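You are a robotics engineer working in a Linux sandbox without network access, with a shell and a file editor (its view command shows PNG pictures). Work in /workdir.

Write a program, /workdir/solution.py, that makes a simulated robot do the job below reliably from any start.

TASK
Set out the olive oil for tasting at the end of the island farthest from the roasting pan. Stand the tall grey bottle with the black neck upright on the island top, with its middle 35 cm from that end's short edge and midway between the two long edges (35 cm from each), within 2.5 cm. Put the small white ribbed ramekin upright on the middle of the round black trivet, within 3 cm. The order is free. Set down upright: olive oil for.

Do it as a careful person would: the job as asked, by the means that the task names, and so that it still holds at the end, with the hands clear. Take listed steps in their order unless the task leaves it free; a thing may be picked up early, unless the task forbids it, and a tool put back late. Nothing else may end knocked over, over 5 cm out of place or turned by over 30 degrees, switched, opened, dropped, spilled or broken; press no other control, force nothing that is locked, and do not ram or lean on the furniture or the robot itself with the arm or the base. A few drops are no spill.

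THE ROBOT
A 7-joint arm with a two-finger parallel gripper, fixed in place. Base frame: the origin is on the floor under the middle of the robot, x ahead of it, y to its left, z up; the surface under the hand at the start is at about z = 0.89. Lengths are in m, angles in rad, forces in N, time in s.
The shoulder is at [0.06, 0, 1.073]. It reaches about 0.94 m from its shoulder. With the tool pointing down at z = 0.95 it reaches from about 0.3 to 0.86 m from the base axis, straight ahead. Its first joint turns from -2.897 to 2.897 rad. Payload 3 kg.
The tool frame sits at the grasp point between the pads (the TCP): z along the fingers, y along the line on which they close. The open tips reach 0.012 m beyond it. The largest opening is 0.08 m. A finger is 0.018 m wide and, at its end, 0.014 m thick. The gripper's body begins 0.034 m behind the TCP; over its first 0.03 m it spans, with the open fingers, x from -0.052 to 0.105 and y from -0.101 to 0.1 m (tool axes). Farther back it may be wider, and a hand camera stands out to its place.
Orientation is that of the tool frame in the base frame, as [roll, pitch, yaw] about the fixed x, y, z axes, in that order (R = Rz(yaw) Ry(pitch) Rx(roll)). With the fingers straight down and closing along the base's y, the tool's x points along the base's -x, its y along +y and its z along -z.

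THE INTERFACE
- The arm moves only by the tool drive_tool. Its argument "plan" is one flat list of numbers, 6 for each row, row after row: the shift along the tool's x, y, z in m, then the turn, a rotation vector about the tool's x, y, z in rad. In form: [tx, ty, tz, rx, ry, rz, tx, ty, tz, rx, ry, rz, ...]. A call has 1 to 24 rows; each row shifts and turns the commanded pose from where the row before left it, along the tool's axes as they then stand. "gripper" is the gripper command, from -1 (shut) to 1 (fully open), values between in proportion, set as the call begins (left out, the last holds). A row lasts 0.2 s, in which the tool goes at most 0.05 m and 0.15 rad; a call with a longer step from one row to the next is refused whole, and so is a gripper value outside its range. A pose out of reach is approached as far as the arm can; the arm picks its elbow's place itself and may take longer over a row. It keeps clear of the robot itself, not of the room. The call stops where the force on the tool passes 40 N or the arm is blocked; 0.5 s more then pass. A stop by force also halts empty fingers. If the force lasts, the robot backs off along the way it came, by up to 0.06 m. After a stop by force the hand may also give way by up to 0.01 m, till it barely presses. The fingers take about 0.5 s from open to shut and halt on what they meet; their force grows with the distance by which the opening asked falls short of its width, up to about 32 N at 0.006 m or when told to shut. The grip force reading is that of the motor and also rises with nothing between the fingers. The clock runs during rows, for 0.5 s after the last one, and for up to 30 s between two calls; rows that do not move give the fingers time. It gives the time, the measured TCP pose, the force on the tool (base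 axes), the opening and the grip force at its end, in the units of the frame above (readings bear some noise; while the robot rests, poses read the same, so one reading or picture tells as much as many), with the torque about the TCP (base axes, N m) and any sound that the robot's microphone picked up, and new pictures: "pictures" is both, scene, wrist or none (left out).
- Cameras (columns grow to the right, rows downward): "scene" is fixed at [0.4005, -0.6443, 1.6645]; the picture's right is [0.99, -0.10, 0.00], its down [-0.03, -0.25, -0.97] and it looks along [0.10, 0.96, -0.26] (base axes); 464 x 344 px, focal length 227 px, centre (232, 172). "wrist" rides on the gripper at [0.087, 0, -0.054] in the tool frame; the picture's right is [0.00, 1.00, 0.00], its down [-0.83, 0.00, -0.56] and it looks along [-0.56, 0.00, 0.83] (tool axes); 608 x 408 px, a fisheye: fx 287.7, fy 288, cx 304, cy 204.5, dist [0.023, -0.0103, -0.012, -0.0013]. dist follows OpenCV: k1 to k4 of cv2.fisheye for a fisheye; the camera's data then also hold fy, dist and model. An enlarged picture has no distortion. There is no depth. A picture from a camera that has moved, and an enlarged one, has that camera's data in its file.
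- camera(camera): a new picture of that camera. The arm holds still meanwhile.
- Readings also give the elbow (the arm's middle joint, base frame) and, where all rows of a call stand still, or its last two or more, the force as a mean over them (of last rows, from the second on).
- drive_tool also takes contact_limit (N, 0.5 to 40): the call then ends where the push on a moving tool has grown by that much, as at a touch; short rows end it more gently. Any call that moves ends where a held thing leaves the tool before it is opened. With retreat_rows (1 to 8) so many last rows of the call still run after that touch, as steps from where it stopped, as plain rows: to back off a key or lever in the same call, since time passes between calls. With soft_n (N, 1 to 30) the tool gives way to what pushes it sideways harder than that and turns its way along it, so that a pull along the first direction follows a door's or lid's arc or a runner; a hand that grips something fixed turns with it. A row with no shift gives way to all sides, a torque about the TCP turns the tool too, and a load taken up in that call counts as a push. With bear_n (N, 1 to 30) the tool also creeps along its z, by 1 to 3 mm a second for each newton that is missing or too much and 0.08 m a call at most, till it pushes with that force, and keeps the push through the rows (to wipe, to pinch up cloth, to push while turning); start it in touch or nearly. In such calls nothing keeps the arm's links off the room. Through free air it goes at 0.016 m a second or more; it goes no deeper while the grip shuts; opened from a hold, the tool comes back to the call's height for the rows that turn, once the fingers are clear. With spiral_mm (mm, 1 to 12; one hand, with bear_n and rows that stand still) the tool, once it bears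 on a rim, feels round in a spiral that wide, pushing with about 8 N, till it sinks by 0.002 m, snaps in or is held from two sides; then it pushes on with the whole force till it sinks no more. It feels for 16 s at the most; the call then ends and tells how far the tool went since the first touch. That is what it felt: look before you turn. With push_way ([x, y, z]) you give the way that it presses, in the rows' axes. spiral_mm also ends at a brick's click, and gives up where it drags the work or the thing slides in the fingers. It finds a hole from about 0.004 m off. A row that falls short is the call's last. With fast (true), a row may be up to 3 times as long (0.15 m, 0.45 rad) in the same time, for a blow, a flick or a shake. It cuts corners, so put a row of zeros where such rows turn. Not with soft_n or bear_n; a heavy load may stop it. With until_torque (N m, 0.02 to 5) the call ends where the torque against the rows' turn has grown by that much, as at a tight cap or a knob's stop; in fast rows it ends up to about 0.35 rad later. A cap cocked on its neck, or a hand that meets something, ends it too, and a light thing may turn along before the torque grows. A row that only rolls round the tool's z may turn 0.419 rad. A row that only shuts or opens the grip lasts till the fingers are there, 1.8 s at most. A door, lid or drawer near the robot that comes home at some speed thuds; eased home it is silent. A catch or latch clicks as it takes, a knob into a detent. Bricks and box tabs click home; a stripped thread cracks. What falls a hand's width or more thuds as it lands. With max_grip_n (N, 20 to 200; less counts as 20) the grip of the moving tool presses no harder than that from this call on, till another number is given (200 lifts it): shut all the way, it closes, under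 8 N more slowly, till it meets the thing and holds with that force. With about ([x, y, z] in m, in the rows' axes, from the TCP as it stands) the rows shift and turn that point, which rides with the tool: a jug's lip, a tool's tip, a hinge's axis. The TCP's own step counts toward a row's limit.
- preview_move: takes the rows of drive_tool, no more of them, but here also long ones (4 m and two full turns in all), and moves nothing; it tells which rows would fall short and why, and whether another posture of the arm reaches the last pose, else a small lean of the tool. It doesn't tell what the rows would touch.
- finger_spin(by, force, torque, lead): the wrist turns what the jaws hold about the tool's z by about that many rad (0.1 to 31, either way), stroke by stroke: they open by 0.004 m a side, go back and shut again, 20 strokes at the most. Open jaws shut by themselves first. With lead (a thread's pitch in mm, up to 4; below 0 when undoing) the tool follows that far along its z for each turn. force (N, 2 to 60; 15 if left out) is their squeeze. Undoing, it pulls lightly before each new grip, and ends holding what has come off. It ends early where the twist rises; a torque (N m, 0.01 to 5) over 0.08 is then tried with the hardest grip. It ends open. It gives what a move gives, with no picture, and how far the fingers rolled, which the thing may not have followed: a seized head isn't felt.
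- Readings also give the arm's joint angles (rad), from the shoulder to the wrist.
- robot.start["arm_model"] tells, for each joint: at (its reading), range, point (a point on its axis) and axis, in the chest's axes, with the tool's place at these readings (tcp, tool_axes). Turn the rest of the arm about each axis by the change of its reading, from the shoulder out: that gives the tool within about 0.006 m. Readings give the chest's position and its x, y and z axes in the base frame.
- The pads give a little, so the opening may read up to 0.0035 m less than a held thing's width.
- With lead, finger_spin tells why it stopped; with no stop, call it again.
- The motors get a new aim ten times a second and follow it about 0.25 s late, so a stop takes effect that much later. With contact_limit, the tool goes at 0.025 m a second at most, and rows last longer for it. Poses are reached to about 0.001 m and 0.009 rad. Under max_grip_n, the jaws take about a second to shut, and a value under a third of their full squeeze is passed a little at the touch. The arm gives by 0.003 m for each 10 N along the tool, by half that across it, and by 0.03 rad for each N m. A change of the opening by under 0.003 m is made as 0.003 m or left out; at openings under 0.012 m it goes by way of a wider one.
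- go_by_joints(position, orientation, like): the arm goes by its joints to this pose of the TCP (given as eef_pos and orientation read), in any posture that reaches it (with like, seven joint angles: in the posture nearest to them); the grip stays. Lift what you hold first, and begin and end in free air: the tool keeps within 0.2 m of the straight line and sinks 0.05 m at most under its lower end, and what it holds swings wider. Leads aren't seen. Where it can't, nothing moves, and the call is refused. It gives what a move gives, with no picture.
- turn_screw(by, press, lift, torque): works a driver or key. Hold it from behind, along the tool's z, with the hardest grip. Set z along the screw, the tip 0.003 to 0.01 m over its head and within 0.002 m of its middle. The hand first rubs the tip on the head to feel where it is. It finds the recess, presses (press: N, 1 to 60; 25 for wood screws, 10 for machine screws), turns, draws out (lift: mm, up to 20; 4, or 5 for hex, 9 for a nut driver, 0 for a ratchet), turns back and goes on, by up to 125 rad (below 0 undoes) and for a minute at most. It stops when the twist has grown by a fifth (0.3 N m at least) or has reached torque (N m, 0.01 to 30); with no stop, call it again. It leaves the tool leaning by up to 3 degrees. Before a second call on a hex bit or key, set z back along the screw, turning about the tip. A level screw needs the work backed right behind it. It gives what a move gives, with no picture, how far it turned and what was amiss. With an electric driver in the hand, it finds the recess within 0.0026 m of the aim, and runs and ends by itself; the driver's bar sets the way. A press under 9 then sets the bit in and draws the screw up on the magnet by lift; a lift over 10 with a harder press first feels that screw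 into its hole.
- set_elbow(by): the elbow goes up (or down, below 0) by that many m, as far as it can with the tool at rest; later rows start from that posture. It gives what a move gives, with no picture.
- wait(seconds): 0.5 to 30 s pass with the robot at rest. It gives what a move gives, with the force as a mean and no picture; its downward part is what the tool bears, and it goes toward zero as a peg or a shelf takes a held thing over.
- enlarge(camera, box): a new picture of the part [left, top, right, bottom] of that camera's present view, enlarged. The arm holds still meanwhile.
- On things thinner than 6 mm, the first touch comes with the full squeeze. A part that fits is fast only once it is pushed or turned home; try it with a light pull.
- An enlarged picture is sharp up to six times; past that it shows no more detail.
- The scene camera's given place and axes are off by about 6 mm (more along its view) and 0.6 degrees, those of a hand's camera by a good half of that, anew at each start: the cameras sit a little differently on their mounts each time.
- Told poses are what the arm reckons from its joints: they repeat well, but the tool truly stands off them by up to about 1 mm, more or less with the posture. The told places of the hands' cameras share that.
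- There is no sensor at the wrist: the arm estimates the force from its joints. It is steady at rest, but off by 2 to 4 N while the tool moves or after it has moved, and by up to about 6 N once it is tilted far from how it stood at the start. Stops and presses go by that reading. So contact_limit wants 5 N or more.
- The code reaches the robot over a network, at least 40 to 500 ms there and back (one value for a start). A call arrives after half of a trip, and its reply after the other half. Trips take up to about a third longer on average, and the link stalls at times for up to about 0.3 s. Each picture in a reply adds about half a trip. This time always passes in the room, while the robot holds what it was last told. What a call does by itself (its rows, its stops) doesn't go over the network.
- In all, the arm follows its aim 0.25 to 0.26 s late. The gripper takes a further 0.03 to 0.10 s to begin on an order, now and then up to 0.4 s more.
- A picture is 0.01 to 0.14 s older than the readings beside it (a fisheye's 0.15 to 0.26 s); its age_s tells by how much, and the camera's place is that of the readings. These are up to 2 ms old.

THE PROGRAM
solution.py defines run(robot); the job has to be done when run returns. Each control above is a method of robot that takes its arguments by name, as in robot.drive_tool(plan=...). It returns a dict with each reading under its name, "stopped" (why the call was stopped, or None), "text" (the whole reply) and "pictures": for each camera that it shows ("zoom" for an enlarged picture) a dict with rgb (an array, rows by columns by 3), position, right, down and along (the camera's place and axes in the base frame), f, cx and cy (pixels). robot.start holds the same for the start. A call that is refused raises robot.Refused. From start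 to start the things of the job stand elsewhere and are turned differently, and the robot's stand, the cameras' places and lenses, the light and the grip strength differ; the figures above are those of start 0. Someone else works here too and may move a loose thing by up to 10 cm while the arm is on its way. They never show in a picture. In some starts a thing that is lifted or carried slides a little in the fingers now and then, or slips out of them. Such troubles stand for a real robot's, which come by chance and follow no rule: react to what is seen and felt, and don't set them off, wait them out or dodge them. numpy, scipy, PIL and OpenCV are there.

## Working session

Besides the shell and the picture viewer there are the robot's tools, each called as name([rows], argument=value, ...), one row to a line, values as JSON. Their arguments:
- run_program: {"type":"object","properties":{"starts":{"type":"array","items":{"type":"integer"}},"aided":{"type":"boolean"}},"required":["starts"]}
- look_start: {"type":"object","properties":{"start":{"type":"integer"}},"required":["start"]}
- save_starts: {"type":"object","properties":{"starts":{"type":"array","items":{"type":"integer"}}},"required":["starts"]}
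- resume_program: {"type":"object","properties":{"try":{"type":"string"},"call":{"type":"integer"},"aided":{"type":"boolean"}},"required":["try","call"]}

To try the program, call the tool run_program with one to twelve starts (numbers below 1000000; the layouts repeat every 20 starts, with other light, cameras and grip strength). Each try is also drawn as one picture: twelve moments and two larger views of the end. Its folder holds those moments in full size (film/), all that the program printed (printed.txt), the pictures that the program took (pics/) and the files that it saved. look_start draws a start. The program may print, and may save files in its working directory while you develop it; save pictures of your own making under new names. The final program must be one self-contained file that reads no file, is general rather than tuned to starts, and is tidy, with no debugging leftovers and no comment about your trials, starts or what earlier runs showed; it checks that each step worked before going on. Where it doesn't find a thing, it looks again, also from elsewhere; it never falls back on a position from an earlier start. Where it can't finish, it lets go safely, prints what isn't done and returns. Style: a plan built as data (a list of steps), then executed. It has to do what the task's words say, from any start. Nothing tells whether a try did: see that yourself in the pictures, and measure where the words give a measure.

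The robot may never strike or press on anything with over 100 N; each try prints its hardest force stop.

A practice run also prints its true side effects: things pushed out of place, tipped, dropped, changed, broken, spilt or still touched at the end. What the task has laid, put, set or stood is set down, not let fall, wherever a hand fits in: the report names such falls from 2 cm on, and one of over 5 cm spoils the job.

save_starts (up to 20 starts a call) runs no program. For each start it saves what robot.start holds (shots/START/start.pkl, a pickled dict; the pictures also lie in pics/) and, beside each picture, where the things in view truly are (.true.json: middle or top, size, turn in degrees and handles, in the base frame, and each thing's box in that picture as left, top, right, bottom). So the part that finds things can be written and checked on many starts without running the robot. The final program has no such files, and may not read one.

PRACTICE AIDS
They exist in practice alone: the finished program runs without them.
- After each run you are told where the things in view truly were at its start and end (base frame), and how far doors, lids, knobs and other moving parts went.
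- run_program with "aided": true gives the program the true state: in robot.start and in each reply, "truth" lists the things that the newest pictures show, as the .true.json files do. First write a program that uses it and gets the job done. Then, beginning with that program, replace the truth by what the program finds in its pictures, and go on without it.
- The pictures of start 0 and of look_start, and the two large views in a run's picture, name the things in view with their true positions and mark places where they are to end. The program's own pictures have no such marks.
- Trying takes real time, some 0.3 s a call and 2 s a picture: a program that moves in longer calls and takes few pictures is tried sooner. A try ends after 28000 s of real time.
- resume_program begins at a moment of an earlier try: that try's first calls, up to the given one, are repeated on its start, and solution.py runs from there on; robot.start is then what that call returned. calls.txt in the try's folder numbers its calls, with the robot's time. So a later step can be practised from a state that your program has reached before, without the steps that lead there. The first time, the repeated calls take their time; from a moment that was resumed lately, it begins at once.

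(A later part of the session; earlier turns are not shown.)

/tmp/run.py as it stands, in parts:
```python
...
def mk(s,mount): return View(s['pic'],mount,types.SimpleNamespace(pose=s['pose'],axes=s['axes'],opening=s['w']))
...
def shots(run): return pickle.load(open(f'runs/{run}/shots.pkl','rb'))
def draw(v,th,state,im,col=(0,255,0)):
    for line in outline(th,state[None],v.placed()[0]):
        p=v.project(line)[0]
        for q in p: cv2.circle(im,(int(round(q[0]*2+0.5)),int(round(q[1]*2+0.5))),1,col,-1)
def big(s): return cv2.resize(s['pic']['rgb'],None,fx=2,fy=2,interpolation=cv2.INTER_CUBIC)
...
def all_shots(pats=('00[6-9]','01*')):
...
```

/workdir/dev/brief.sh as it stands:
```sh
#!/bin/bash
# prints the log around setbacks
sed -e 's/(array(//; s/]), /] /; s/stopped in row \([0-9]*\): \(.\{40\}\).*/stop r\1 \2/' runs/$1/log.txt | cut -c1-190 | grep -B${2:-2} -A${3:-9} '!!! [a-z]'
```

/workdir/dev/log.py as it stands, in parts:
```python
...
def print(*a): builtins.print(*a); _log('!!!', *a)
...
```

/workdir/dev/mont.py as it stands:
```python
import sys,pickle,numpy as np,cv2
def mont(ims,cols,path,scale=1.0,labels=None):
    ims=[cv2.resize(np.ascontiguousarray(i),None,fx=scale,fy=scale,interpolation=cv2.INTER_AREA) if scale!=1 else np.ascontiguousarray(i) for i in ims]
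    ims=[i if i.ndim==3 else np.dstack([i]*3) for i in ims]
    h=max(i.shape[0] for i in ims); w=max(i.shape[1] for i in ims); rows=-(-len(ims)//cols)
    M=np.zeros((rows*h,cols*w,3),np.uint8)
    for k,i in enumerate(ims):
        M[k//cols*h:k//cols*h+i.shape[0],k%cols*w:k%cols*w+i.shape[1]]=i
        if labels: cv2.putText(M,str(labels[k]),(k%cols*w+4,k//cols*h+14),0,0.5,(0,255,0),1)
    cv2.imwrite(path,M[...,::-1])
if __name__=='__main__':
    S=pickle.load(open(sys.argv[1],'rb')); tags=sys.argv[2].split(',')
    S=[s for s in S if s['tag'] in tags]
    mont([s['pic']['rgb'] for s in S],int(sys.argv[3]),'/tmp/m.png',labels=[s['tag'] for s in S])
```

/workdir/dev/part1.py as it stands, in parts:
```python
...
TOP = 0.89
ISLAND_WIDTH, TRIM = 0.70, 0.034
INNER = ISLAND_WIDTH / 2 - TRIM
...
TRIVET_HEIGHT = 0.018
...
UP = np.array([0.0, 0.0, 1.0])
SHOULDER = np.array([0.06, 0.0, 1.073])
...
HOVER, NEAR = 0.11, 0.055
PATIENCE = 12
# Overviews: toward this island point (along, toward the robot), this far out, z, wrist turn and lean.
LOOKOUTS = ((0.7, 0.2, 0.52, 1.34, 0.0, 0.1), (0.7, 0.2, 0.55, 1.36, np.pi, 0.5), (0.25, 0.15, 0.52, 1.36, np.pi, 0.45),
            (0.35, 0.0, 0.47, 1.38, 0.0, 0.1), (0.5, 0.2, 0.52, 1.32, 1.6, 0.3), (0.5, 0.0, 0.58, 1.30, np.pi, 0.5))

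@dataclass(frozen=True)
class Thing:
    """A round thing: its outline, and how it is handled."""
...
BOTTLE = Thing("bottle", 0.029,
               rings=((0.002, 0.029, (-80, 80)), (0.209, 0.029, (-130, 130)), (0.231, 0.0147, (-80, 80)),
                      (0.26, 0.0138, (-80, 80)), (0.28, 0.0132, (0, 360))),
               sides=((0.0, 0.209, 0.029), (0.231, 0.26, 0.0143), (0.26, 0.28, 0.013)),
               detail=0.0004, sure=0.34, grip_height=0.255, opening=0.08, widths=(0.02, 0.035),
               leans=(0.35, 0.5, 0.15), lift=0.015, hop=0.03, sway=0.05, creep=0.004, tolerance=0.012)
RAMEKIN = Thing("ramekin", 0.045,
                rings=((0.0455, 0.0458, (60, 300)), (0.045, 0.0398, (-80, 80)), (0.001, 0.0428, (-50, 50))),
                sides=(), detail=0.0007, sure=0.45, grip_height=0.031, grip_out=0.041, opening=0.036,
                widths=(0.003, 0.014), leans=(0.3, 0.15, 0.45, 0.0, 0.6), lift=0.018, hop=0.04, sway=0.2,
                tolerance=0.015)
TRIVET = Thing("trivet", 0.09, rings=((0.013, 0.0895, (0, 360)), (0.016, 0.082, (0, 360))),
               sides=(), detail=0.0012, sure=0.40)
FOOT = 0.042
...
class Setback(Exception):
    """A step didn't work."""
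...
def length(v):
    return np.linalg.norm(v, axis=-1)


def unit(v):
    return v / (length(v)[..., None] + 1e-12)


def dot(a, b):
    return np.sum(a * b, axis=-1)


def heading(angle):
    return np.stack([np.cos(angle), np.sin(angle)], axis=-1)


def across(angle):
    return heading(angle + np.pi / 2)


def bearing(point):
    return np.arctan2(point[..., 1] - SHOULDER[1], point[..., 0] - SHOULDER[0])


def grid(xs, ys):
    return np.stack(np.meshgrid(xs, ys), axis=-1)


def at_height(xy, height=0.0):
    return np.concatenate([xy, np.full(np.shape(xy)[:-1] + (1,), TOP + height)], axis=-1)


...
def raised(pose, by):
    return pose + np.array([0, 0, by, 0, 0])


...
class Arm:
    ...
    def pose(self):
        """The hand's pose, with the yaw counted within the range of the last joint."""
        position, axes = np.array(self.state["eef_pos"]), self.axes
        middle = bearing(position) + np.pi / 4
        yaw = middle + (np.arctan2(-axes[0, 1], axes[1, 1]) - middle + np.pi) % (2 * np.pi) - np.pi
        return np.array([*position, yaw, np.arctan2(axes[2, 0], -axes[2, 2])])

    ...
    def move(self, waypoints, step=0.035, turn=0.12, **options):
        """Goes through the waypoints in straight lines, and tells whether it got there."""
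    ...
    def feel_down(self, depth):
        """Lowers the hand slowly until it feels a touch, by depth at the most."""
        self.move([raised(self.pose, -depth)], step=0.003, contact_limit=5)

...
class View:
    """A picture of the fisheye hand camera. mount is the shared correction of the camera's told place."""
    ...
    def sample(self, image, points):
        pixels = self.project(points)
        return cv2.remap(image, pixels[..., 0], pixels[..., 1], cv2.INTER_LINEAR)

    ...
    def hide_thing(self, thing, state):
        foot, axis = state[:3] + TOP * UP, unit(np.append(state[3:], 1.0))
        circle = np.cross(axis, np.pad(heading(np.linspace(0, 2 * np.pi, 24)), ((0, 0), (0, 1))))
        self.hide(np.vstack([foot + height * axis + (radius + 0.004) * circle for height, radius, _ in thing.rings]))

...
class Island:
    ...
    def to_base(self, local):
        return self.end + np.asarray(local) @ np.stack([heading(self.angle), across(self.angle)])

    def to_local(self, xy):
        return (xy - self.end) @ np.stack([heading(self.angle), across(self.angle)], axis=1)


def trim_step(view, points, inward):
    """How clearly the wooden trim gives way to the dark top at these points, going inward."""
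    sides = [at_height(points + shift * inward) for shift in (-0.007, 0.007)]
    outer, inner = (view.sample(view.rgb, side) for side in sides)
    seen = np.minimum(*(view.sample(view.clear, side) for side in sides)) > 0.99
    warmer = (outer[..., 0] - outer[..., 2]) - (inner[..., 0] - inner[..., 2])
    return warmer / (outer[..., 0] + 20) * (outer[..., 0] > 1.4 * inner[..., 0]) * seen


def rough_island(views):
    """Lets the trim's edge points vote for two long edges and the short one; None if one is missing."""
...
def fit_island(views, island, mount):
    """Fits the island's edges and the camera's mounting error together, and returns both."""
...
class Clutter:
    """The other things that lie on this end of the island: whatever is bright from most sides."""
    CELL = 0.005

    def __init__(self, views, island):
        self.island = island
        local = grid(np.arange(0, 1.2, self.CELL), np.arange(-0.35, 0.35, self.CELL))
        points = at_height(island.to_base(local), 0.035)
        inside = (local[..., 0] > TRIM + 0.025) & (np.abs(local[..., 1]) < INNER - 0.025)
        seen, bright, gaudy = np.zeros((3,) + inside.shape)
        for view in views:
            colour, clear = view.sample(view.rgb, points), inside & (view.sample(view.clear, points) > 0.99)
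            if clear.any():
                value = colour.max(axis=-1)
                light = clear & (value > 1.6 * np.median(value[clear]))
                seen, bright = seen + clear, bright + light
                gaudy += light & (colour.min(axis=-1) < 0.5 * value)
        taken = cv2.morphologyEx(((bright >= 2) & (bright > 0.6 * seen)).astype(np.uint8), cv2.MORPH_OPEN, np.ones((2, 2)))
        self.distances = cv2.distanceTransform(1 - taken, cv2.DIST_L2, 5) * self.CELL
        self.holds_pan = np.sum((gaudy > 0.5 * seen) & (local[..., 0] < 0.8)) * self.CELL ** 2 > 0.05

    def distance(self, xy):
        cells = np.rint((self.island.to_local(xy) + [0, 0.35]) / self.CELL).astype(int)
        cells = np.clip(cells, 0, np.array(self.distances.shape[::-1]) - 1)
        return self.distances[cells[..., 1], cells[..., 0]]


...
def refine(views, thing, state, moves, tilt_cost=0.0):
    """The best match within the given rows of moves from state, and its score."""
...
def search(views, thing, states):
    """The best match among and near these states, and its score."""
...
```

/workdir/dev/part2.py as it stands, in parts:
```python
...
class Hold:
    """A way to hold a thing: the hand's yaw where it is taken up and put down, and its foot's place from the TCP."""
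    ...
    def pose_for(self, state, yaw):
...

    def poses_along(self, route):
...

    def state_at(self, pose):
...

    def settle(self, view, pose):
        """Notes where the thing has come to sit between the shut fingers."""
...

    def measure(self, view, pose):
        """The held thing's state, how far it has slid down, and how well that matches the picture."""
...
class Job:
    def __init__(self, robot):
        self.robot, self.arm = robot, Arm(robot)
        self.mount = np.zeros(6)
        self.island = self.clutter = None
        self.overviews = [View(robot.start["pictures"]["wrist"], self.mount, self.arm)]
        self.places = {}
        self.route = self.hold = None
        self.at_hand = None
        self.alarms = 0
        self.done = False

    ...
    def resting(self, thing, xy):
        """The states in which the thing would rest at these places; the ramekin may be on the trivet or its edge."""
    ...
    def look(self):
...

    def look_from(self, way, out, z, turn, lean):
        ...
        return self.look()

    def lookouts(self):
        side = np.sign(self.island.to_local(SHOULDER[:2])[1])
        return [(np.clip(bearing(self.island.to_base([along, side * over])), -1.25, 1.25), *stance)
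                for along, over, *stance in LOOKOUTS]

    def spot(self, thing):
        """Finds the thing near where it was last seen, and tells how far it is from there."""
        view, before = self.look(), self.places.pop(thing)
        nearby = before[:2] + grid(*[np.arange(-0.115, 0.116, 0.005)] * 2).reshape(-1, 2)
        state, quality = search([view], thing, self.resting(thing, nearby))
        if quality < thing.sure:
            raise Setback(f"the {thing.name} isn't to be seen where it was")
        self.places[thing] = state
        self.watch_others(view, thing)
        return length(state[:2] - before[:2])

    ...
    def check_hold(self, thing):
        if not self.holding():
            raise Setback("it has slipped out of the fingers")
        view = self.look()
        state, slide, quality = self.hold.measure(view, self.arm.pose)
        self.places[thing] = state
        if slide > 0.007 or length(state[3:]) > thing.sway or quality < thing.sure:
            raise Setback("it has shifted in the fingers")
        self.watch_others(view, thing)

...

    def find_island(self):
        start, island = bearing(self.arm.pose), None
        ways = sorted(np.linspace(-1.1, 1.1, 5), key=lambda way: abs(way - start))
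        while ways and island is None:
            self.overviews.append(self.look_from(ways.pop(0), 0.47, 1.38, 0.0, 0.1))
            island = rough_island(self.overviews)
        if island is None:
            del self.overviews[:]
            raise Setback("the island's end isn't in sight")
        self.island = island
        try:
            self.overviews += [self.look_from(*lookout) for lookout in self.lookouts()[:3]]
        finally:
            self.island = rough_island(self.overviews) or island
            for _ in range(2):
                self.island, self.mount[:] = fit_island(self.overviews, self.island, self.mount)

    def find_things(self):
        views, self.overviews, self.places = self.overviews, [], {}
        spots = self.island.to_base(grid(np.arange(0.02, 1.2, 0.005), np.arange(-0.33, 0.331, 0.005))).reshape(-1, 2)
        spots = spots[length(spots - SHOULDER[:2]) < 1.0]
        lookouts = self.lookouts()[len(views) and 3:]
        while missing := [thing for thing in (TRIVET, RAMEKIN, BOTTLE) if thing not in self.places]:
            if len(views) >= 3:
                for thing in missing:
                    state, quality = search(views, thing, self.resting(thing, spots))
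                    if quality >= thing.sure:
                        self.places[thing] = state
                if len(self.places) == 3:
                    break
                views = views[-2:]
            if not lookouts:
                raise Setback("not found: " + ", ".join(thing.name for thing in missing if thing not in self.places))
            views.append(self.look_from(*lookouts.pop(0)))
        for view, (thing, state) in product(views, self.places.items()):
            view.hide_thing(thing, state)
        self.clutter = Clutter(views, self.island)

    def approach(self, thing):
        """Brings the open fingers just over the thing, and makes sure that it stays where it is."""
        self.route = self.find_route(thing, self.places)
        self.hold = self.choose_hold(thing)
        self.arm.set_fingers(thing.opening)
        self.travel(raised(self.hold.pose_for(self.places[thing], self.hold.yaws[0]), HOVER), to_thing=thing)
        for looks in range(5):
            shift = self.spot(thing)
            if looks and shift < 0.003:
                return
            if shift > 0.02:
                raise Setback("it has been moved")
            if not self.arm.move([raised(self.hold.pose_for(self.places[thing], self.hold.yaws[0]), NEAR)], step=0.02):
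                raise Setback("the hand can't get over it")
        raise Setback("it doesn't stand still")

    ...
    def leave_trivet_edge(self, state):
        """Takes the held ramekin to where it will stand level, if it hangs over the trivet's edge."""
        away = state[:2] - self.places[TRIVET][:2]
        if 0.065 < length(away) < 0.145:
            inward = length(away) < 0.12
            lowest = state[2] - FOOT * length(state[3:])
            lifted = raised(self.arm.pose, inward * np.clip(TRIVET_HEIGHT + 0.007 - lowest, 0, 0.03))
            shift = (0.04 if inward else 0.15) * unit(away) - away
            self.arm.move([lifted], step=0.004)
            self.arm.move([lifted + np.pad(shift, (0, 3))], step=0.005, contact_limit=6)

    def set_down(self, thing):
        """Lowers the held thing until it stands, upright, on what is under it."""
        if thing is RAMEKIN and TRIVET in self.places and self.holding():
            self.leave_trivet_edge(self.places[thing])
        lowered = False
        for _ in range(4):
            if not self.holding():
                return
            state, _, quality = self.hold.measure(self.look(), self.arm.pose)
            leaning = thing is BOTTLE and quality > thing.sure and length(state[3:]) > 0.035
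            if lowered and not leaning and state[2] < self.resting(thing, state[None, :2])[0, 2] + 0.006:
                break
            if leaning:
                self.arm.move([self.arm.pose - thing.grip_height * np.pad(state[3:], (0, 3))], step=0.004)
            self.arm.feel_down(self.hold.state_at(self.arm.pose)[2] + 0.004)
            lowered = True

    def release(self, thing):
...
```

```bash
cd /workdir && dev/brief.sh 007_start18 2 11; echo; dev/brief.sh 007_start12 2 11; python - <<'EOF'
import re,glob,numpy as np
from collections import defaultdict
Q=defaultdict(list)
for f in glob.glob('runs/007*/log.txt'):
    for l in open(f):
        m=re.search(r'search (\w+) (\d+) .* q ([\d.]+)',l)
        if m: Q[m[1],'single' if m[2]=='1' else 'multi'].append(float(m[3]))
for k,v in Q.items(): print(k,len(v),np.sort(v)[:5],np.median(v))
EOF
```

```text
== carry_r t 97.9 [0.388 0.476 0.938 3.688 0.301]
   #30 held [0.399 0.506 0.    0.013 0.009] slide 0.019 q 0.69 w 0.0088 F [0.8, -2.2, 0.9] true [0.4 , 0.51] 0, 0.0)
!!! carry ramekin: it has shifted in the fingers
== set_down_r t 100.6 [0.419 0.473 0.941 3.686 0.302]
   #31 held [0.399 0.506 0.002 0.012 0.026] slide 0.017 q 0.63 w 0.0088 F [0.8, -2.2, 0.9] true [0.4 , 0.51] 0, 0.0)
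   move short [0.419 0.473 0.941 3.687 0.302] to [0.419 0.473 0.917 3.686 0.302] stop r3 the force on the tool changed by as much
   #32 held [0.4   0.506 0.002 0.007 0.022] slide 0.017 q 0.66 w 0.0046 F [1.1, -2.2, 2.0] true [0.4 , 0.51] 0, 0.0)
== release_r t 102.7 [0.419 0.473 0.941 3.687 0.302]
   #33 search ramekin 1 [0.399 0.509 0.    0.    0.   ] q 0.62 true [0.4 , 0.51] 0, 0.0)
== approach_r t 106.0 [0.419 0.474 1.    3.687 0.297]
   #34 search ramekin 1 [0.399 0.509 0.    0.    0.   ] q 0.65 true [0.4 , 0.51] 0, 0.0)
   #35 search ramekin 1 [0.4   0.509 0.    0.    0.   ] q 0.60 true [0.4 , 0.51] 0, 0.0)
   hold 0.3 -0.041 [2.9  3.15] route 9
== grasp_r t 110.7 [0.427 0.479 0.977 3.88  0.306]
--
   #39 held [ 0.438  0.5    0.018 -0.033  0.018] slide -0.001 q 0.65 w 0.0066 F [0.2, -1.4, 0.0] true [0.437, 0.501] 3, 0.014)
   #40 held [ 0.478  0.492  0.006 -0.045  0.041] slide 0.025 q 0.56 w 0.0053 F [0.2, -2.0, 0.3] true [0.475, 0.492] 6, -0.002)
!!! carry ramekin: it has shifted in the fingers
== set_down_r t 123.9 [0.502 0.463 0.954 3.852 0.3  ]
   #41 held [ 0.478  0.491  0.006 -0.04   0.074] slide 0.023 q 0.54 w 0.0053 F [0.2, -2.0, 0.3] true [0.475, 0.491] 6, -0.002)
   move short [0.502 0.463 0.949 3.852 0.3  ] to [0.502 0.463 0.917 3.852 0.3  ] stop r4 the force on the tool changed by as much
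   #42 held [0.476 0.492 0.004 0.028 0.029] slide 0.024 q 0.45 w 0.0038 F [0.5, -2.8, 1.9] true [0.472, 0.491] 1, 0.0)
== release_r t 126.5 [0.502 0.463 0.949 3.852 0.3  ]
   #43 search ramekin 1 [0.472 0.49  0.    0.    0.   ] q 0.63 true [0.472, 0.491] 0, 0.0)
== approach_r t 130.2 [0.503 0.463 1.009 3.852 0.3  ]
   #44 search ramekin 1 [0.471 0.49  0.    0.    0.   ] q 0.68 true [0.472, 0.491] 0, 0.0)
   #45 search ramekin 1 [0.472 0.489 0.    0.    0.   ] q 0.60 true [0.472, 0.491] 0, 0.0)
   hold 0.3 -0.041 [2.9  3.15] route 9
== grasp_r t 134.8 [0.496 0.457 0.976 3.774 0.305]

   #22 held [ 0.365  0.367  0.013  0.004 -0.008] slide 0.006 q 0.60 w 0.0063 F [-0.8, 1.6, -2.5] true [0.365, 0.367] 4, 0.011)
   #23 held [ 0.397  0.343  0.001 -0.011 -0.002] slide 0.018 q 0.70 w 0.0061 F [-1.4, 2.6, 1.4] true [0.395, 0.344] 0, 0.0)
!!! carry ramekin: it has shifted in the fingers
== set_down_r t 75.9 [0.402 0.303 0.94  3.355 0.293]
   #24 held [ 0.396  0.343  0.001 -0.006  0.005] slide 0.018 q 0.68 w 0.0061 F [-1.4, 2.6, 1.4] true [0.395, 0.344] 0, 0.0)
   move short [0.402 0.303 0.941 3.357 0.293] to [0.402 0.303 0.917 3.355 0.293] stop r2 the force on the tool changed by as much
   #25 held [ 0.396  0.343  0.001 -0.002  0.001] slide 0.019 q 0.71 w 0.0061 F [-1.7, 0.1, 0.1] true [0.396, 0.344] 1, 0.0)
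== release_r t 77.5 [0.402 0.303 0.941 3.357 0.293]
   #26 search ramekin 1 [0.395 0.344 0.    0.    0.   ] q 0.65 true [0.396, 0.343] 0, 0.0)
== approach_r t 80.4 [0.402 0.303 1.    3.35  0.297]
   #27 search ramekin 1 [0.395 0.343 0.    0.    0.   ] q 0.67 true [0.396, 0.343] 0, 0.0)
   #28 search ramekin 1 [0.396 0.344 0.    0.    0.   ] q 0.64 true [0.396, 0.343] 0, 0.0)
   hold 0.3 -0.041 [2.65 3.15] route 11
== grasp_r t 83.7 [0.408 0.304 0.975 3.444 0.295]
('trivet', 'multi') 16 [0.51 0.52 0.52 0.52 0.52] 0.53
('ramekin', 'multi') 16 [0.67 0.68 0.7  0.74 0.75] 0.77
('bottle', 'multi') 16 [0.45 0.47 0.47 0.5  0.52] 0.54
('bottle', 'single') 56 [0.5  0.51 0.52 0.52 0.53] 0.58
('ramekin', 'single') 61 [0.51 0.51 0.52 0.53 0.53] 0.62
```

```bash
cd /workdir && sed -e 's/(array(//; s/]), /] /; s/stopped in row \([0-9]*\): \(.\{40\}\).*/stop r\1 \2/' runs/007_start2/log.txt | cut -c1-170 | sed -n 7,40p; cat > /tmp/t.py <<'EOF'
S=shots('007_start2'); ims=[]; L=[]
for k in (8,9,17,18,19,23):
    s=S[k]; v=mk(s,s['mount']); h=Hold(RAMEKIN,*s['hold'][1:])
    state,sl,q=h.measure(v,s['pose'])
    im=big(s); draw(v,RAMEKIN,state,im,(255,0,0)); ims.append(im[216:,100:900]); L.append(f'{k} {q:.2f}')
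mont(ims,3,'/tmp/m.png',labels=L,scale=0.7)
EOF
cat dev/part1.py dev/part2.py dev/data.py /tmp/t.py > /tmp/run.py && python /tmp/run.py
```

```text
== approach_r t 25.9 [0.246 0.486 1.36  4.347 0.45 ]
   #4 search ramekin 1 [0.339 0.549 0.    0.    0.   ] q 0.68 true [0.342, 0.549] 0, 0.0)
   #5 search ramekin 1 [0.341 0.548 0.    0.    0.   ] q 0.62 true [0.342, 0.549] 0, 0.0)
   #6 search ramekin 1 [0.341 0.548 0.    0.    0.   ] q 0.58 true [0.342, 0.549] 0, 0.0)
   hold 0.3 -0.041 [2.4 2.9] route 13
== grasp_r t 41.4 [0.355 0.51  0.976 3.498 0.3  ]
   #7 search ramekin 1 [0.341 0.549 0.    0.    0.   ] q 0.68 true [0.342, 0.549] 0, 0.0)
== lift_r t 46.7 [0.354 0.51  0.923 3.497 0.303]
   #9 held [ 0.344  0.545  0.017 -0.047  0.067] slide -0.001 q 0.56 w 0.0061 F [-1.8, 2.7, -3.0] true [0.342, 0.548] 4, 0.011)
== carry_r t 48.9 [0.355 0.509 0.94  3.499 0.3  ]
   #10 held [ 0.376  0.541  0.015 -0.052  0.024] slide 0.001 q 0.54 w 0.0061 F [0.5, 0.8, -3.4] true [0.374, 0.542] 4, 0.011)
   #11 held [ 0.409  0.531  0.017 -0.031  0.042] slide -0.001 q 0.58 w 0.0061 F [-1.2, 2.1, -1.2] true [0.408, 0.533] 3, 0.012)
   #12 held [ 0.444  0.523  0.016 -0.047  0.059] slide -0.001 q 0.56 w 0.0061 F [-0.2, 0.7, -2.7] true [0.442, 0.526] 4, 0.01)
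   #13 held [ 0.477  0.516  0.017 -0.033  0.055] slide -0.001 q 0.53 w 0.0061 F [0.0, 1.1, -1.9] true [0.475, 0.518] 4, 0.011)
   #14 held [ 0.511  0.509  0.015 -0.039  0.057] slide -0.001 q 0.54 w 0.0061 F [-0.6, 1.8, -3.5] true [0.509, 0.51 ] 4, 0.01)
   #15 held [ 0.544  0.498  0.032 -0.013  0.1  ] slide -0.004 q 0.52 w 0.0061 F [0.4, 2.8, -3.7] true [0.543, 0.501] 4, 0.025)
   #16 held [ 0.579  0.491  0.031 -0.031  0.055] slide -0.001 q 0.49 w 0.0061 F [-0.7, 2.6, -2.3] true [0.578, 0.493] 4, 0.025)
   #17 held [ 0.613  0.483  0.03  -0.052  0.051] slide -0.001 q 0.46 w 0.0052 F [0.3, 2.6, -3.6] true [0.612, 0.485] 5, 0.024)
   #18 held [0.645 0.478 0.026 0.005 0.008] slide 0.005 q 0.44 w 0.0052 F [-1.2, 0.1, -2.5] true [0.645, 0.478] 5, 0.023)
!!! carry ramekin: it has shifted in the fingers
== set_down_r t 73.8 [0.657 0.44  0.952 3.485 0.298]
   #19 held [ 0.714  0.461  0.03  -0.156  0.03 ] slide -0.001 q 0.49 w 0.0049 F [0.1, 1.5, -4.1] true [0.71 , 0.463] 9, 0.017)
   move short [0.72  0.424 0.95  3.485 0.3  ] to [0.721 0.424 0.917 3.485 0.3  ] stop r3 the force on the tool changed by as much
   #20 held [ 0.714  0.462  0.027 -0.155  0.015] slide -0.000 q 0.49 w 0.0049 F [-1.1, 0.8, -3.8] true [0.71 , 0.463] 9, 0.015)
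   move short [0.72  0.424 0.949 3.486 0.298] to [0.72  0.424 0.917 3.485 0.3  ] stop r3 the force on the tool changed by as much
   #21 held [ 0.713  0.462  0.027 -0.141  0.021] slide -0.001 q 0.48 w 0.0049 F [-0.7, 0.5, -1.9] true [0.71 , 0.463] 8, 0.015)
   move short [0.721 0.424 0.949 3.485 0.297] to [0.72  0.424 0.917 3.486 0.298] stop r3 the force on the tool changed by as much
   #22 held [ 0.713  0.46   0.027 -0.125  0.05 ] slide -0.003 q 0.46 w 0.0049 F [0.0, 1.5, -3.0] true [0.71 , 0.462] 8, 0.015)
   move short [0.721 0.424 0.949 3.485 0.3  ] to [0.721 0.424 0.917 3.485 0.297] stop r2 the force on the tool changed by as much
== release_r t 86.1 [0.721 0.424 0.949 3.485 0.3  ]
   #23 search ramekin 1 [0.707 0.462 0.018 0.    0.   ] q 0.57 true [0.708, 0.462] 0, 0.018)
== approach_b t 89.2 [0.72  0.424 1.009 3.485 0.298]
   #24 search bottle 1 [0.029 0.341 0.    0.    0.   ] q 0.54 true [0.03 , 0.341] 0, 0.0)
   #25 search bottle 1 [0.029 0.341 0.    0.    0.   ] q 0.59 true [0.03 , 0.341] 0, 0.0)
```

View /tmp/m.png

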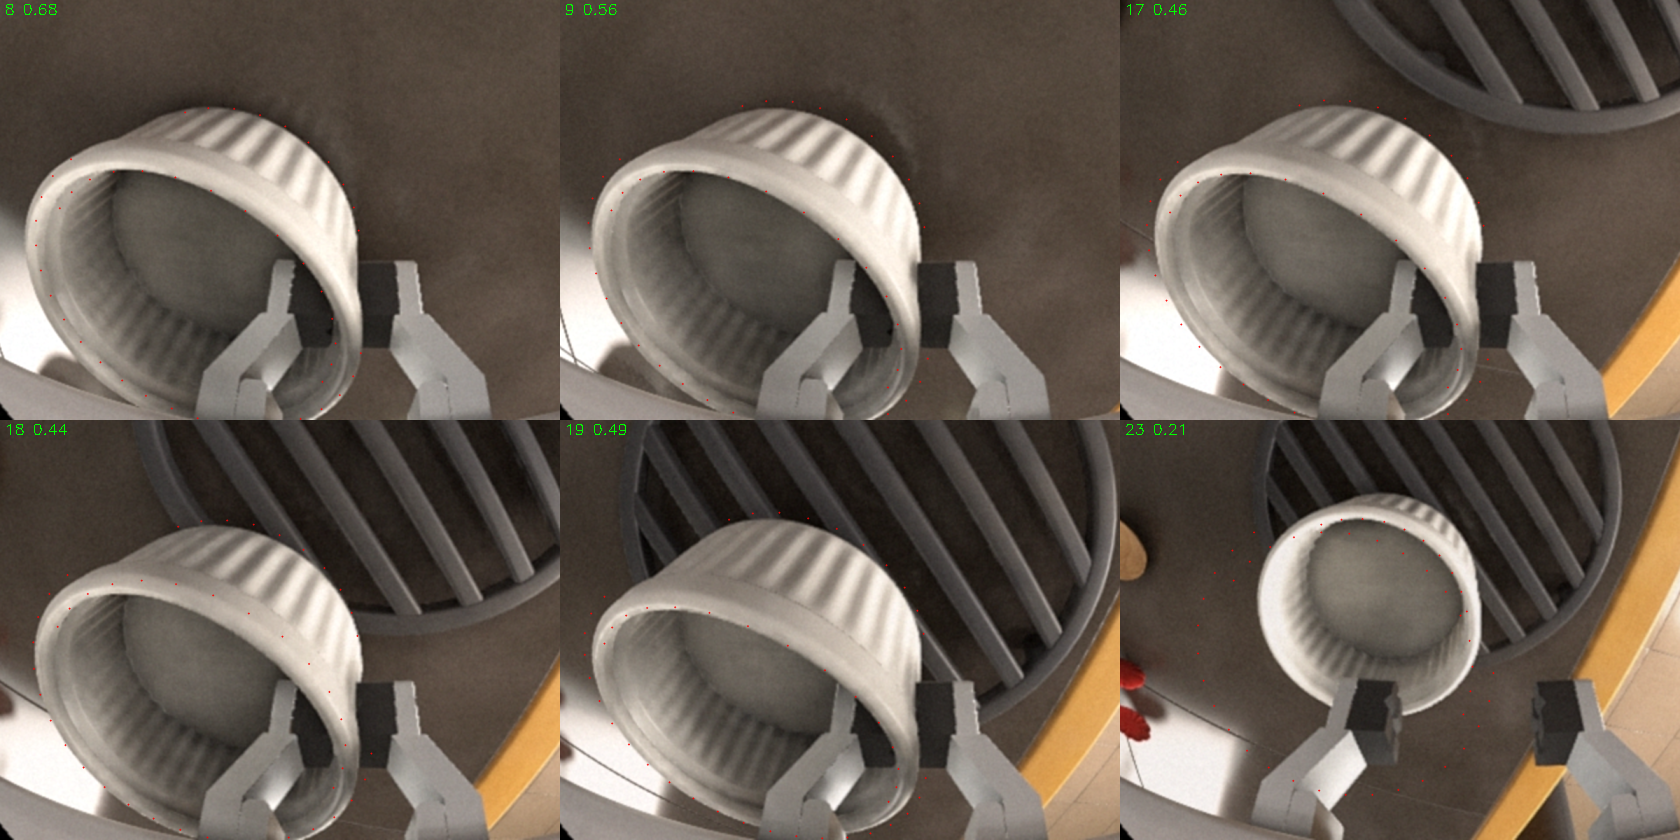

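```bash
cd /workdir && cat > /tmp/t.py <<'EOF'
from collections import defaultdict
G=defaultdict(list); grasp=0; prev=None; D=[]; H=None
for name,k,s in all_shots():
    if s['held']!='ramekin' or not 0.003<s['w']<0.014: H=None; continue
    t=s['truth']['ramekin']; v=mk(s,s['mount']); pose=s['pose']
    if H is None:
        grasp+=1
        side=np.sign(dot(np.array(t['centre'][:2])-pose[:2],across(pose[3])))
        H=Hold(RAMEKIN,pose[4],None,side*0.041); H.settle(v,pose); z0=pose[2]-t['centre'][2]; continue
    G[round(pose[4]/0.15)*0.15,name,grasp].append((t['tilt'],s['w']))
    v.rgb=None
    if len(D)<400 and k%2: D.append((H,v,pose,t,pose[2]-t['centre'][2]-z0))
for k in sorted(G): print(f'{k[0]:.2f}',k[1],[a for a,b in G[k]],G[k][0][1],G[k][-1][1])
def measure(self,view,pose,up,creep):
    offset, unslid = self.offset(pose[3])-up*UP, self.state_at(pose)
    swings = [np.array([*np.cross(spin, offset), *np.cross(spin, UP)[:2]]) for spin in 0.13 * np.eye(3)[:2]]
    slide, creep = np.array([0, 0, -0.014, 0, 0]), np.pad(creep * heading(pose[3]), (0, 3))
    state, quality = refine([view], self.thing, unslid + 0.7 * slide, np.array([slide, creep, *swings]), tilt_cost=0.5)
    return state, unslid[2] - state[2] - offset[:2] @ state[3:], quality
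for up,creep in((0,0),(0.011,0),(-0.011,0),(0.011,0.001),(0,0.001)):
    R=np.array([(m[2],m[1],np.degrees(length(m[0][3:]))-t['tilt'],sl,m[0][2]+.023-t['centre'][2]+TOP) for H,v,pose,t,sl in D for m in [measure(H,v,pose,up,creep)]])
    ns=R[:,3]<0.006
    print(up,creep,len(R),'q',np.percentile(R[:,0],[0,10,50]),'slide none',1000*np.percentile(R[ns,1],[0,50,95,100]),'tilt err',np.percentile(R[:,2],[0,50,100]),'z err',1000*np.percentile(R[:,4],[0,50,100]))
EOF
cat dev/part1.py dev/part2.py dev/data.py /tmp/t.py > /tmp/run.py && python /tmp/run.py
```

```text
0.00 005_start0 [5, 4, 4, 5, 4, 5, 4, 4] 0.0063 0.0063
0.00 005_start1 [4, 3, 3, 2, 3, 4, 4] 0.005 0.0046
0.00 005_start12 [5, 2, 3] 0.0057 0.0053
0.00 005_start12 [5, 4, 4, 5, 4, 5, 4] 0.0063 0.0063
0.00 005_start15 [3, 3, 3, 3, 3, 3, 2] 0.006 0.006
0.00 005_start19 [4, 3, 3, 3, 3, 4, 3, 3] 0.0066 0.0066
0.00 005_start3 [4, 3, 3, 3, 3, 3] 0.0068 0.0068
0.00 005_start6 [5, 4, 4, 4, 4, 4, 4] 0.0051 0.0051
0.00 005_start7 [4, 3, 3, 3, 3, 3, 3, 3] 0.0059 0.0059
0.30 004_start2 [4, 3, 3, 3, 3, 3, 3, 3] 0.0068 0.0068
0.30 005_start16 [5, 4, 4, 5, 5, 5, 5, 5, 5, 4] 0.0058 0.0052
0.30 006_start10 [5, 4, 4, 4, 5, 4, 4, 5, 6, 6, 6, 5] 0.005 0.005
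0.30 006_start11 [3, 3, 3, 3, 3, 3, 4, 4, 3] 0.0067 0.0067
0.30 007_start12 [4, 4, 0, 0, 1] 0.0067 0.0061
0.30 007_start12 [4, 3, 3, 3, 4, 3, 3, 3, 3, 3, 3, 3, 3] 0.0068 0.0068
0.30 007_start13 [5, 4, 4, 4, 4, 5, 4, 4, 4, 4, 4] 0.0065 0.0065
0.30 007_start14 [4, 4, 4, 4, 4, 4, 4, 4, 4, 4, 4, 4, 0] 0.0059 0.0062
0.30 007_start17 [6, 6, 6, 6, 6, 6, 6, 6, 4] 0.0054 0.0056
0.30 007_start18 [4, 0, 0, 0] 0.0053 0.0046
0.30 007_start18 [4, 3, 6, 6, 1] 0.0066 0.0038
0.30 007_start18 [4, 4, 4, 4, 4, 4, 5, 4, 4, 4, 4] 0.0059 0.0059
0.30 007_start2 [4, 4, 3, 4, 4, 4, 4, 4, 5, 5, 9, 9, 8, 8] 0.0061 0.0049
0.30 007_start2 [6, 5, 0, 0, 1] 0.0052 0.0056
0.45 007_start16 [4, 3, 3, 3, 3, 3, 3, 3, 3, 3, 3, 3, 4, 3, 3, 3, 3] 0.0067 0.0067
0.60 004_start9 [4, 4, 0] 0.0041 0.0041
0.60 004_start9 [5, 4, 4, 4, 4] 0.0065 0.0065
0.60 005_start5 [4, 1, 0] 0.0066 0.0066
0.60 005_start5 [5, 4, 4, 4, 5, 4, 4, 4, 4] 0.0062 0.0062
0.60 007_start9 [3, 3, 3, 3, 3, 3, 3, 3, 3, 3, 3, 3, 1] 0.0067 0.007
0 0 124 q [0.457 0.507 0.58 ] slide none [-4.764 -0.516  2.605  5.683] tilt err [-2.973 -0.086  3.399] z err [-5.097  1.053  3.921]
0.011 0 124 q [0.4   0.502 0.579] slide none [-7.008 -1.142  3.795  6.252] tilt err [-7.503 -0.129  4.12 ] z err [-2.53   1.405  5.257]
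-0.011 0 124 q [0.396 0.518 0.594] slide none [-2.728  0.36   2.706 11.254] tilt err [-2.048 -0.371  7.309] z err [-7.329  0.444  3.692]
0.011 0.001 124 q [0.452 0.529 0.616] slide none [-4.466  0.07   2.3    9.035] tilt err [-3.174 -0.871  2.03 ] z err [-6.497  1.119  4.518]
0 0.001 124 q [0.418 0.556 0.627] slide none [-3.827  0.234  2.413  2.977] tilt err [-2.541 -0.633  4.974] z err [-5.29   0.678  6.368]
```

```bash
cd /workdir && cat > /tmp/t.py <<'EOF'
from collections import defaultdict
G=defaultdict(list); ims=[]; labs=[]
for name,k,s in all_shots(): G[name].append(s)
for name,S in G.items():
    if name<'005_start5': continue
    T=[s for s in S if s['tag'] in('first','v1','v2','v3','find_island')]
    views=[mk(s,s['mount']) for s in T]
    island=rough_island(views)
    local = grid(np.arange(0, 2.1, .005), np.arange(-0.35, 0.35, .005))
    points = at_height(island.to_base(local), 0.035)
    inside = (local[..., 0] > TRIM + 0.025) & (np.abs(local[..., 1]) < INNER - 0.025)
    seen, bright, gaudy = np.zeros((3,) + inside.shape); acc=0
    for view in views:
        colour, clear = view.sample(view.rgb, points), inside & (view.sample(view.clear, points) > 0.99)
        if clear.any():
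            value = colour.max(axis=-1)
            light = clear & (value > 1.6 * np.median(value[clear&(local[...,0]<1.2)]))
            seen, bright = seen + clear, bright + light; acc=acc+colour*clear[...,None]
            gaudy += light & (colour.min(axis=-1) < 0.5 * value)
    g=gaudy>0.5*seen
    print(name,'near',np.sum(g&(local[...,0]<0.95))*25e-6,'far',np.sum(g&(local[...,0]>1.3)&(local[...,0]<1.85))*25e-6,'seen near',np.mean(seen[inside&(local[...,0]<0.95)]>0))
    im=(acc/np.maximum(seen,1)[...,None]).astype(np.uint8)
    ims.append(np.vstack([im[::-1],np.dstack([255*g[::-1].astype(np.uint8)]*3)])); labs.append(name)
mont(ims,4,'/tmp/m.png',labels=labs)
EOF
cat dev/part1.py dev/part2.py dev/data.py /tmp/t.py > /tmp/run3.py && python /tmp/run3.py
```

```text
005_start5 near 0.01425 far 0.0323 seen near 1.0
005_start6 near 0.01705 far 0.06785000000000001 seen near 1.0
005_start7 near 0.015525 far 0.048975000000000005 seen near 0.9996638816863536
006_start10 near 0.01115 far 0.042225 seen near 1.0
006_start11 near 0.012625 far 0.055625 seen near 0.9993757802746567
007_start12 near 0.003575 far 0.04455 seen near 1.0
007_start13 near 0.008 far 0.03005 seen near 0.9899644674925574
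007_start14 near 0.0117 far 0.051475 seen near 1.0
007_start16 near 0.015600000000000001 far 0.037925 seen near 0.9603860558916739
007_start17 near 0.015925 far 0.0453 seen near 1.0
007_start18 near 0.0097 far 0.030950000000000002 seen near 0.9570248727552099
007_start2 near 0.016125 far 0.04345 seen near 1.0
007_start9 near 0.017750000000000002 far 0.054150000000000004 seen near 1.0
```

View /tmp/m.png

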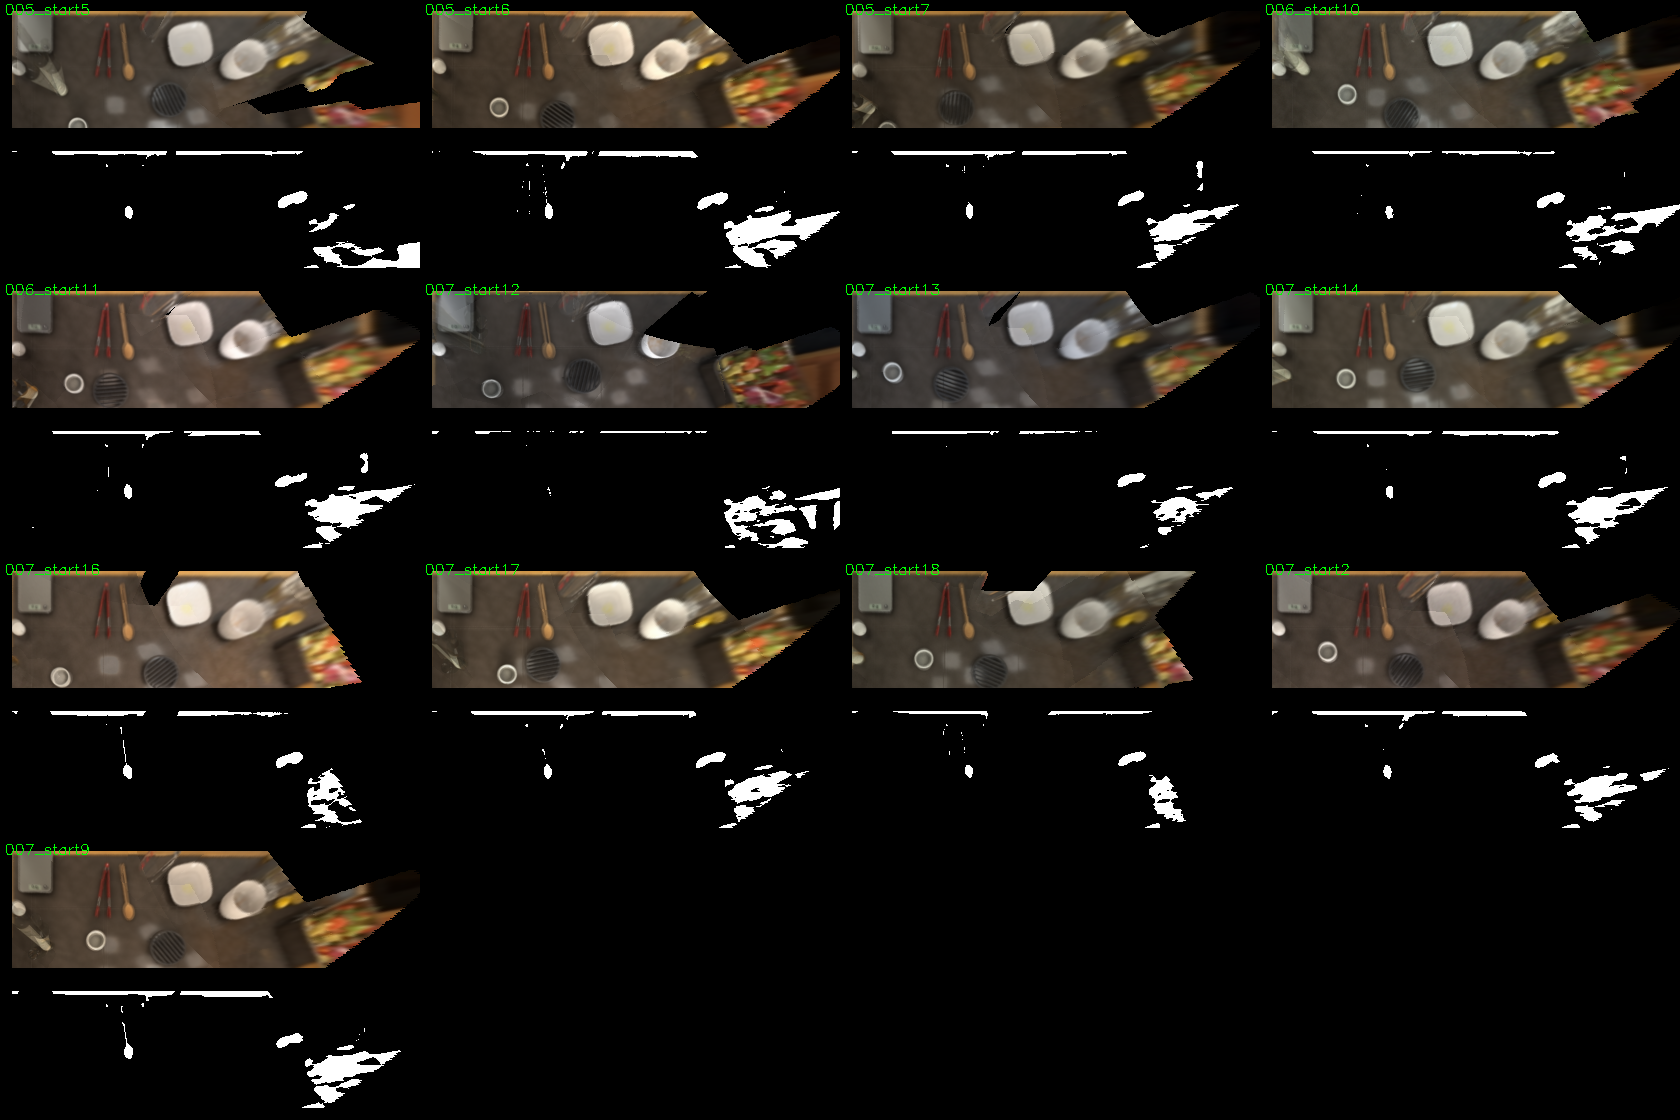

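```bash
cd /workdir && python - <<'EOF'
s=open('dev/part1.py').read()
s=s.replace("lift=0.018, hop=0.04, sway=0.2,\n                tolerance=0.015)","lift=0.018, hop=0.04, sway=0.2,\n                creep=0.001, tolerance=0.015)")
s=s.replace("self.holds_pan = np.sum((gaudy > 0.5 * seen) & (local[..., 0] < 0.8)) * self.CELL ** 2 > 0.05",
"this_end = (local[..., 0] < 0.8) & (np.abs(local[..., 1]) < 0.25)\n        self.holds_pan = np.sum((gaudy > 0.5 * seen) & this_end) * self.CELL ** 2 > 0.025")
s=s.replace('''"""The other things that lie on this end of the island: whatever is bright from most sides."""''','''"""The other things on this end of the island: whatever is bright from most sides.

    The roasting pan, with its vegetables, would show as a large patch of strong colour.
    """''')
s=s.replace("PATIENCE = 12","PATIENCE = 15")
open('dev/part1.py','w').write(s)

s=open('dev/part2.py').read()
s=s.replace("or quality < thing.sure:\n            raise Setback(\"it has shifted","or quality < 0.8 * thing.sure:\n            raise Setback(\"it has shifted")
a=s.index("    def find_island(self):"); b=s.index("    def approach(self")
s=s[:a]+'''    def find_island(self):
        start, island = bearing(self.arm.pose), None
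        views = [self.look()]
        for way in sorted(np.linspace(-1.1, 1.1, 5), key=lambda way: abs(way - start)):
            views.append(self.look_from(way, 0.47, 1.38, 0.0, 0.1))
            if island := rough_island(views):
                break
        else:
            raise Setback("the island's end isn't in sight")
        views += [self.look_from(*lookout) for lookout in lookouts(island)[:3]]
        island = rough_island(views) or island
        for _ in range(2):
            island, self.mount[:] = fit_island(views, island, self.mount)
        self.island, self.overviews = island, views

    def find_things(self):
        """Searches the whole top within reach, from one more lookout as long as something is missing."""
        views, self.overviews, self.places = self.overviews, [], {}
        further = lookouts(self.island)[3:]
        views = views or [self.look_from(*lookout) for lookout in lookouts(self.island)[:3]]
        spots = self.island.to_base(grid(np.arange(0.02, 1.2, 0.005), np.arange(-0.33, 0.331, 0.005))).reshape(-1, 2)
        spots = spots[length(spots - SHOULDER[:2]) < 1.0]
        missing = [TRIVET, RAMEKIN, BOTTLE]
        while True:
            for thing in list(missing):
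                state, quality = search(views, thing, self.resting(thing, spots))
                if quality >= thing.sure:
                    self.places[thing] = state
                    missing.remove(thing)
            if not missing:
                break
            if not further:
                raise Setback("not found: " + ", ".join(thing.name for thing in missing))
            views = [*views[-2:], self.look_from(*further.pop(0))]
        for view, (thing, state) in product(views, self.places.items()):
            view.hide_thing(thing, state)
        self.clutter = Clutter(views, self.island)
        if self.clutter.holds_pan:
            self.places = {}
            raise Setback("the roasting pan is at the only end within reach")

'''+s[b:]
a=s.index("    def lookouts(self):"); b=s.index("    def spot(self")
s=s[:a]+s[b:]
s=s.replace('''        self.overviews = [View(robot.start["pictures"]["wrist"], self.mount, self.arm)]
''','''        self.overviews = []
''')
s=s.replace('''            lowest = state[2] - FOOT * length(state[3:])
            lifted = raised(self.arm.pose, inward * np.clip(TRIVET_HEIGHT + 0.007 - lowest, 0, 0.03))''','''            lifted = raised(self.arm.pose, inward * np.clip(TRIVET_HEIGHT + 0.007 - lowest(RAMEKIN, state), 0, 0.03))''')
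s=s.replace('''            if lowered and not leaning and state[2] < self.resting(thing, state[None, :2])[0, 2] + 0.006:
''','''            if lowered and not leaning and lowest(thing, state) < self.resting(thing, state[None, :2])[0, 2] + 0.005:
''')
s=s.replace('''@dataclass
class Hold:''','''def lowest(thing, state):
    return state[2] - thing.radius * length(state[3:])


@dataclass
class Hold:''')
open('dev/part2.py','w').write(s)
s=open('dev/part1.py').read()
s=s.replace('''def trim_step(view''','''def lookouts(island):
    side = np.sign(island.to_local(SHOULDER[:2])[1])
    return [(np.clip(bearing(island.to_base([along, side * over])), -1.25, 1.25), *stance)
            for along, over, *stance in LOOKOUTS]


def trim_step(view''')
open('dev/part1.py','w').write(s)
EOF
cat > dev/hack1.py <<'EOF'

# development: exercises the recovery paths with wrong beliefs
_ft = Job.find_things; _cnt = [0]; _MODE = [0]
def _ft2(self):
    _ft(self); _cnt[0] += 1
    if _cnt[0] == 1:
        _MODE[0] = int(round(self.robot.start['eef_pos'][0] * 1e4)) % 1
Job.find_things = _ft2
_carry = Job.carry; _c = [0]
def _carry2(self, thing):
    if thing is RAMEKIN:
        _c[0] += 1
        if _c[0] == 1:
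            # stops over the trivet's edge and leaves it there
            d = self.route[0, :2] - self.places[TRIVET][:2]
            end = self.places[TRIVET][:2] + np.random.default_rng(int(1e4 * abs(self.route[0, 0]))).uniform(0.092, 0.122) * unit(d)
            n = np.argmax(length(self.route[:, :2] - self.places[TRIVET][:2]) < 0.125)
            P = self.hold.poses_along(self.route)
            self.arm.move(P[1:n] + [self.hold.pose_for(np.array([*end, 0.032, 0, 0]), P[n][3])], step=0.015)
            self.arm.feel_down(0.03)
            self.release(thing)
            raise Setback('TEST left on the edge')
    _carry(self, thing)
Job.carry = _carry2
EOF
cat dev/part1.py dev/part2.py dev/log.py dev/hack1.py > solution.py
```

```text
(no output)
```

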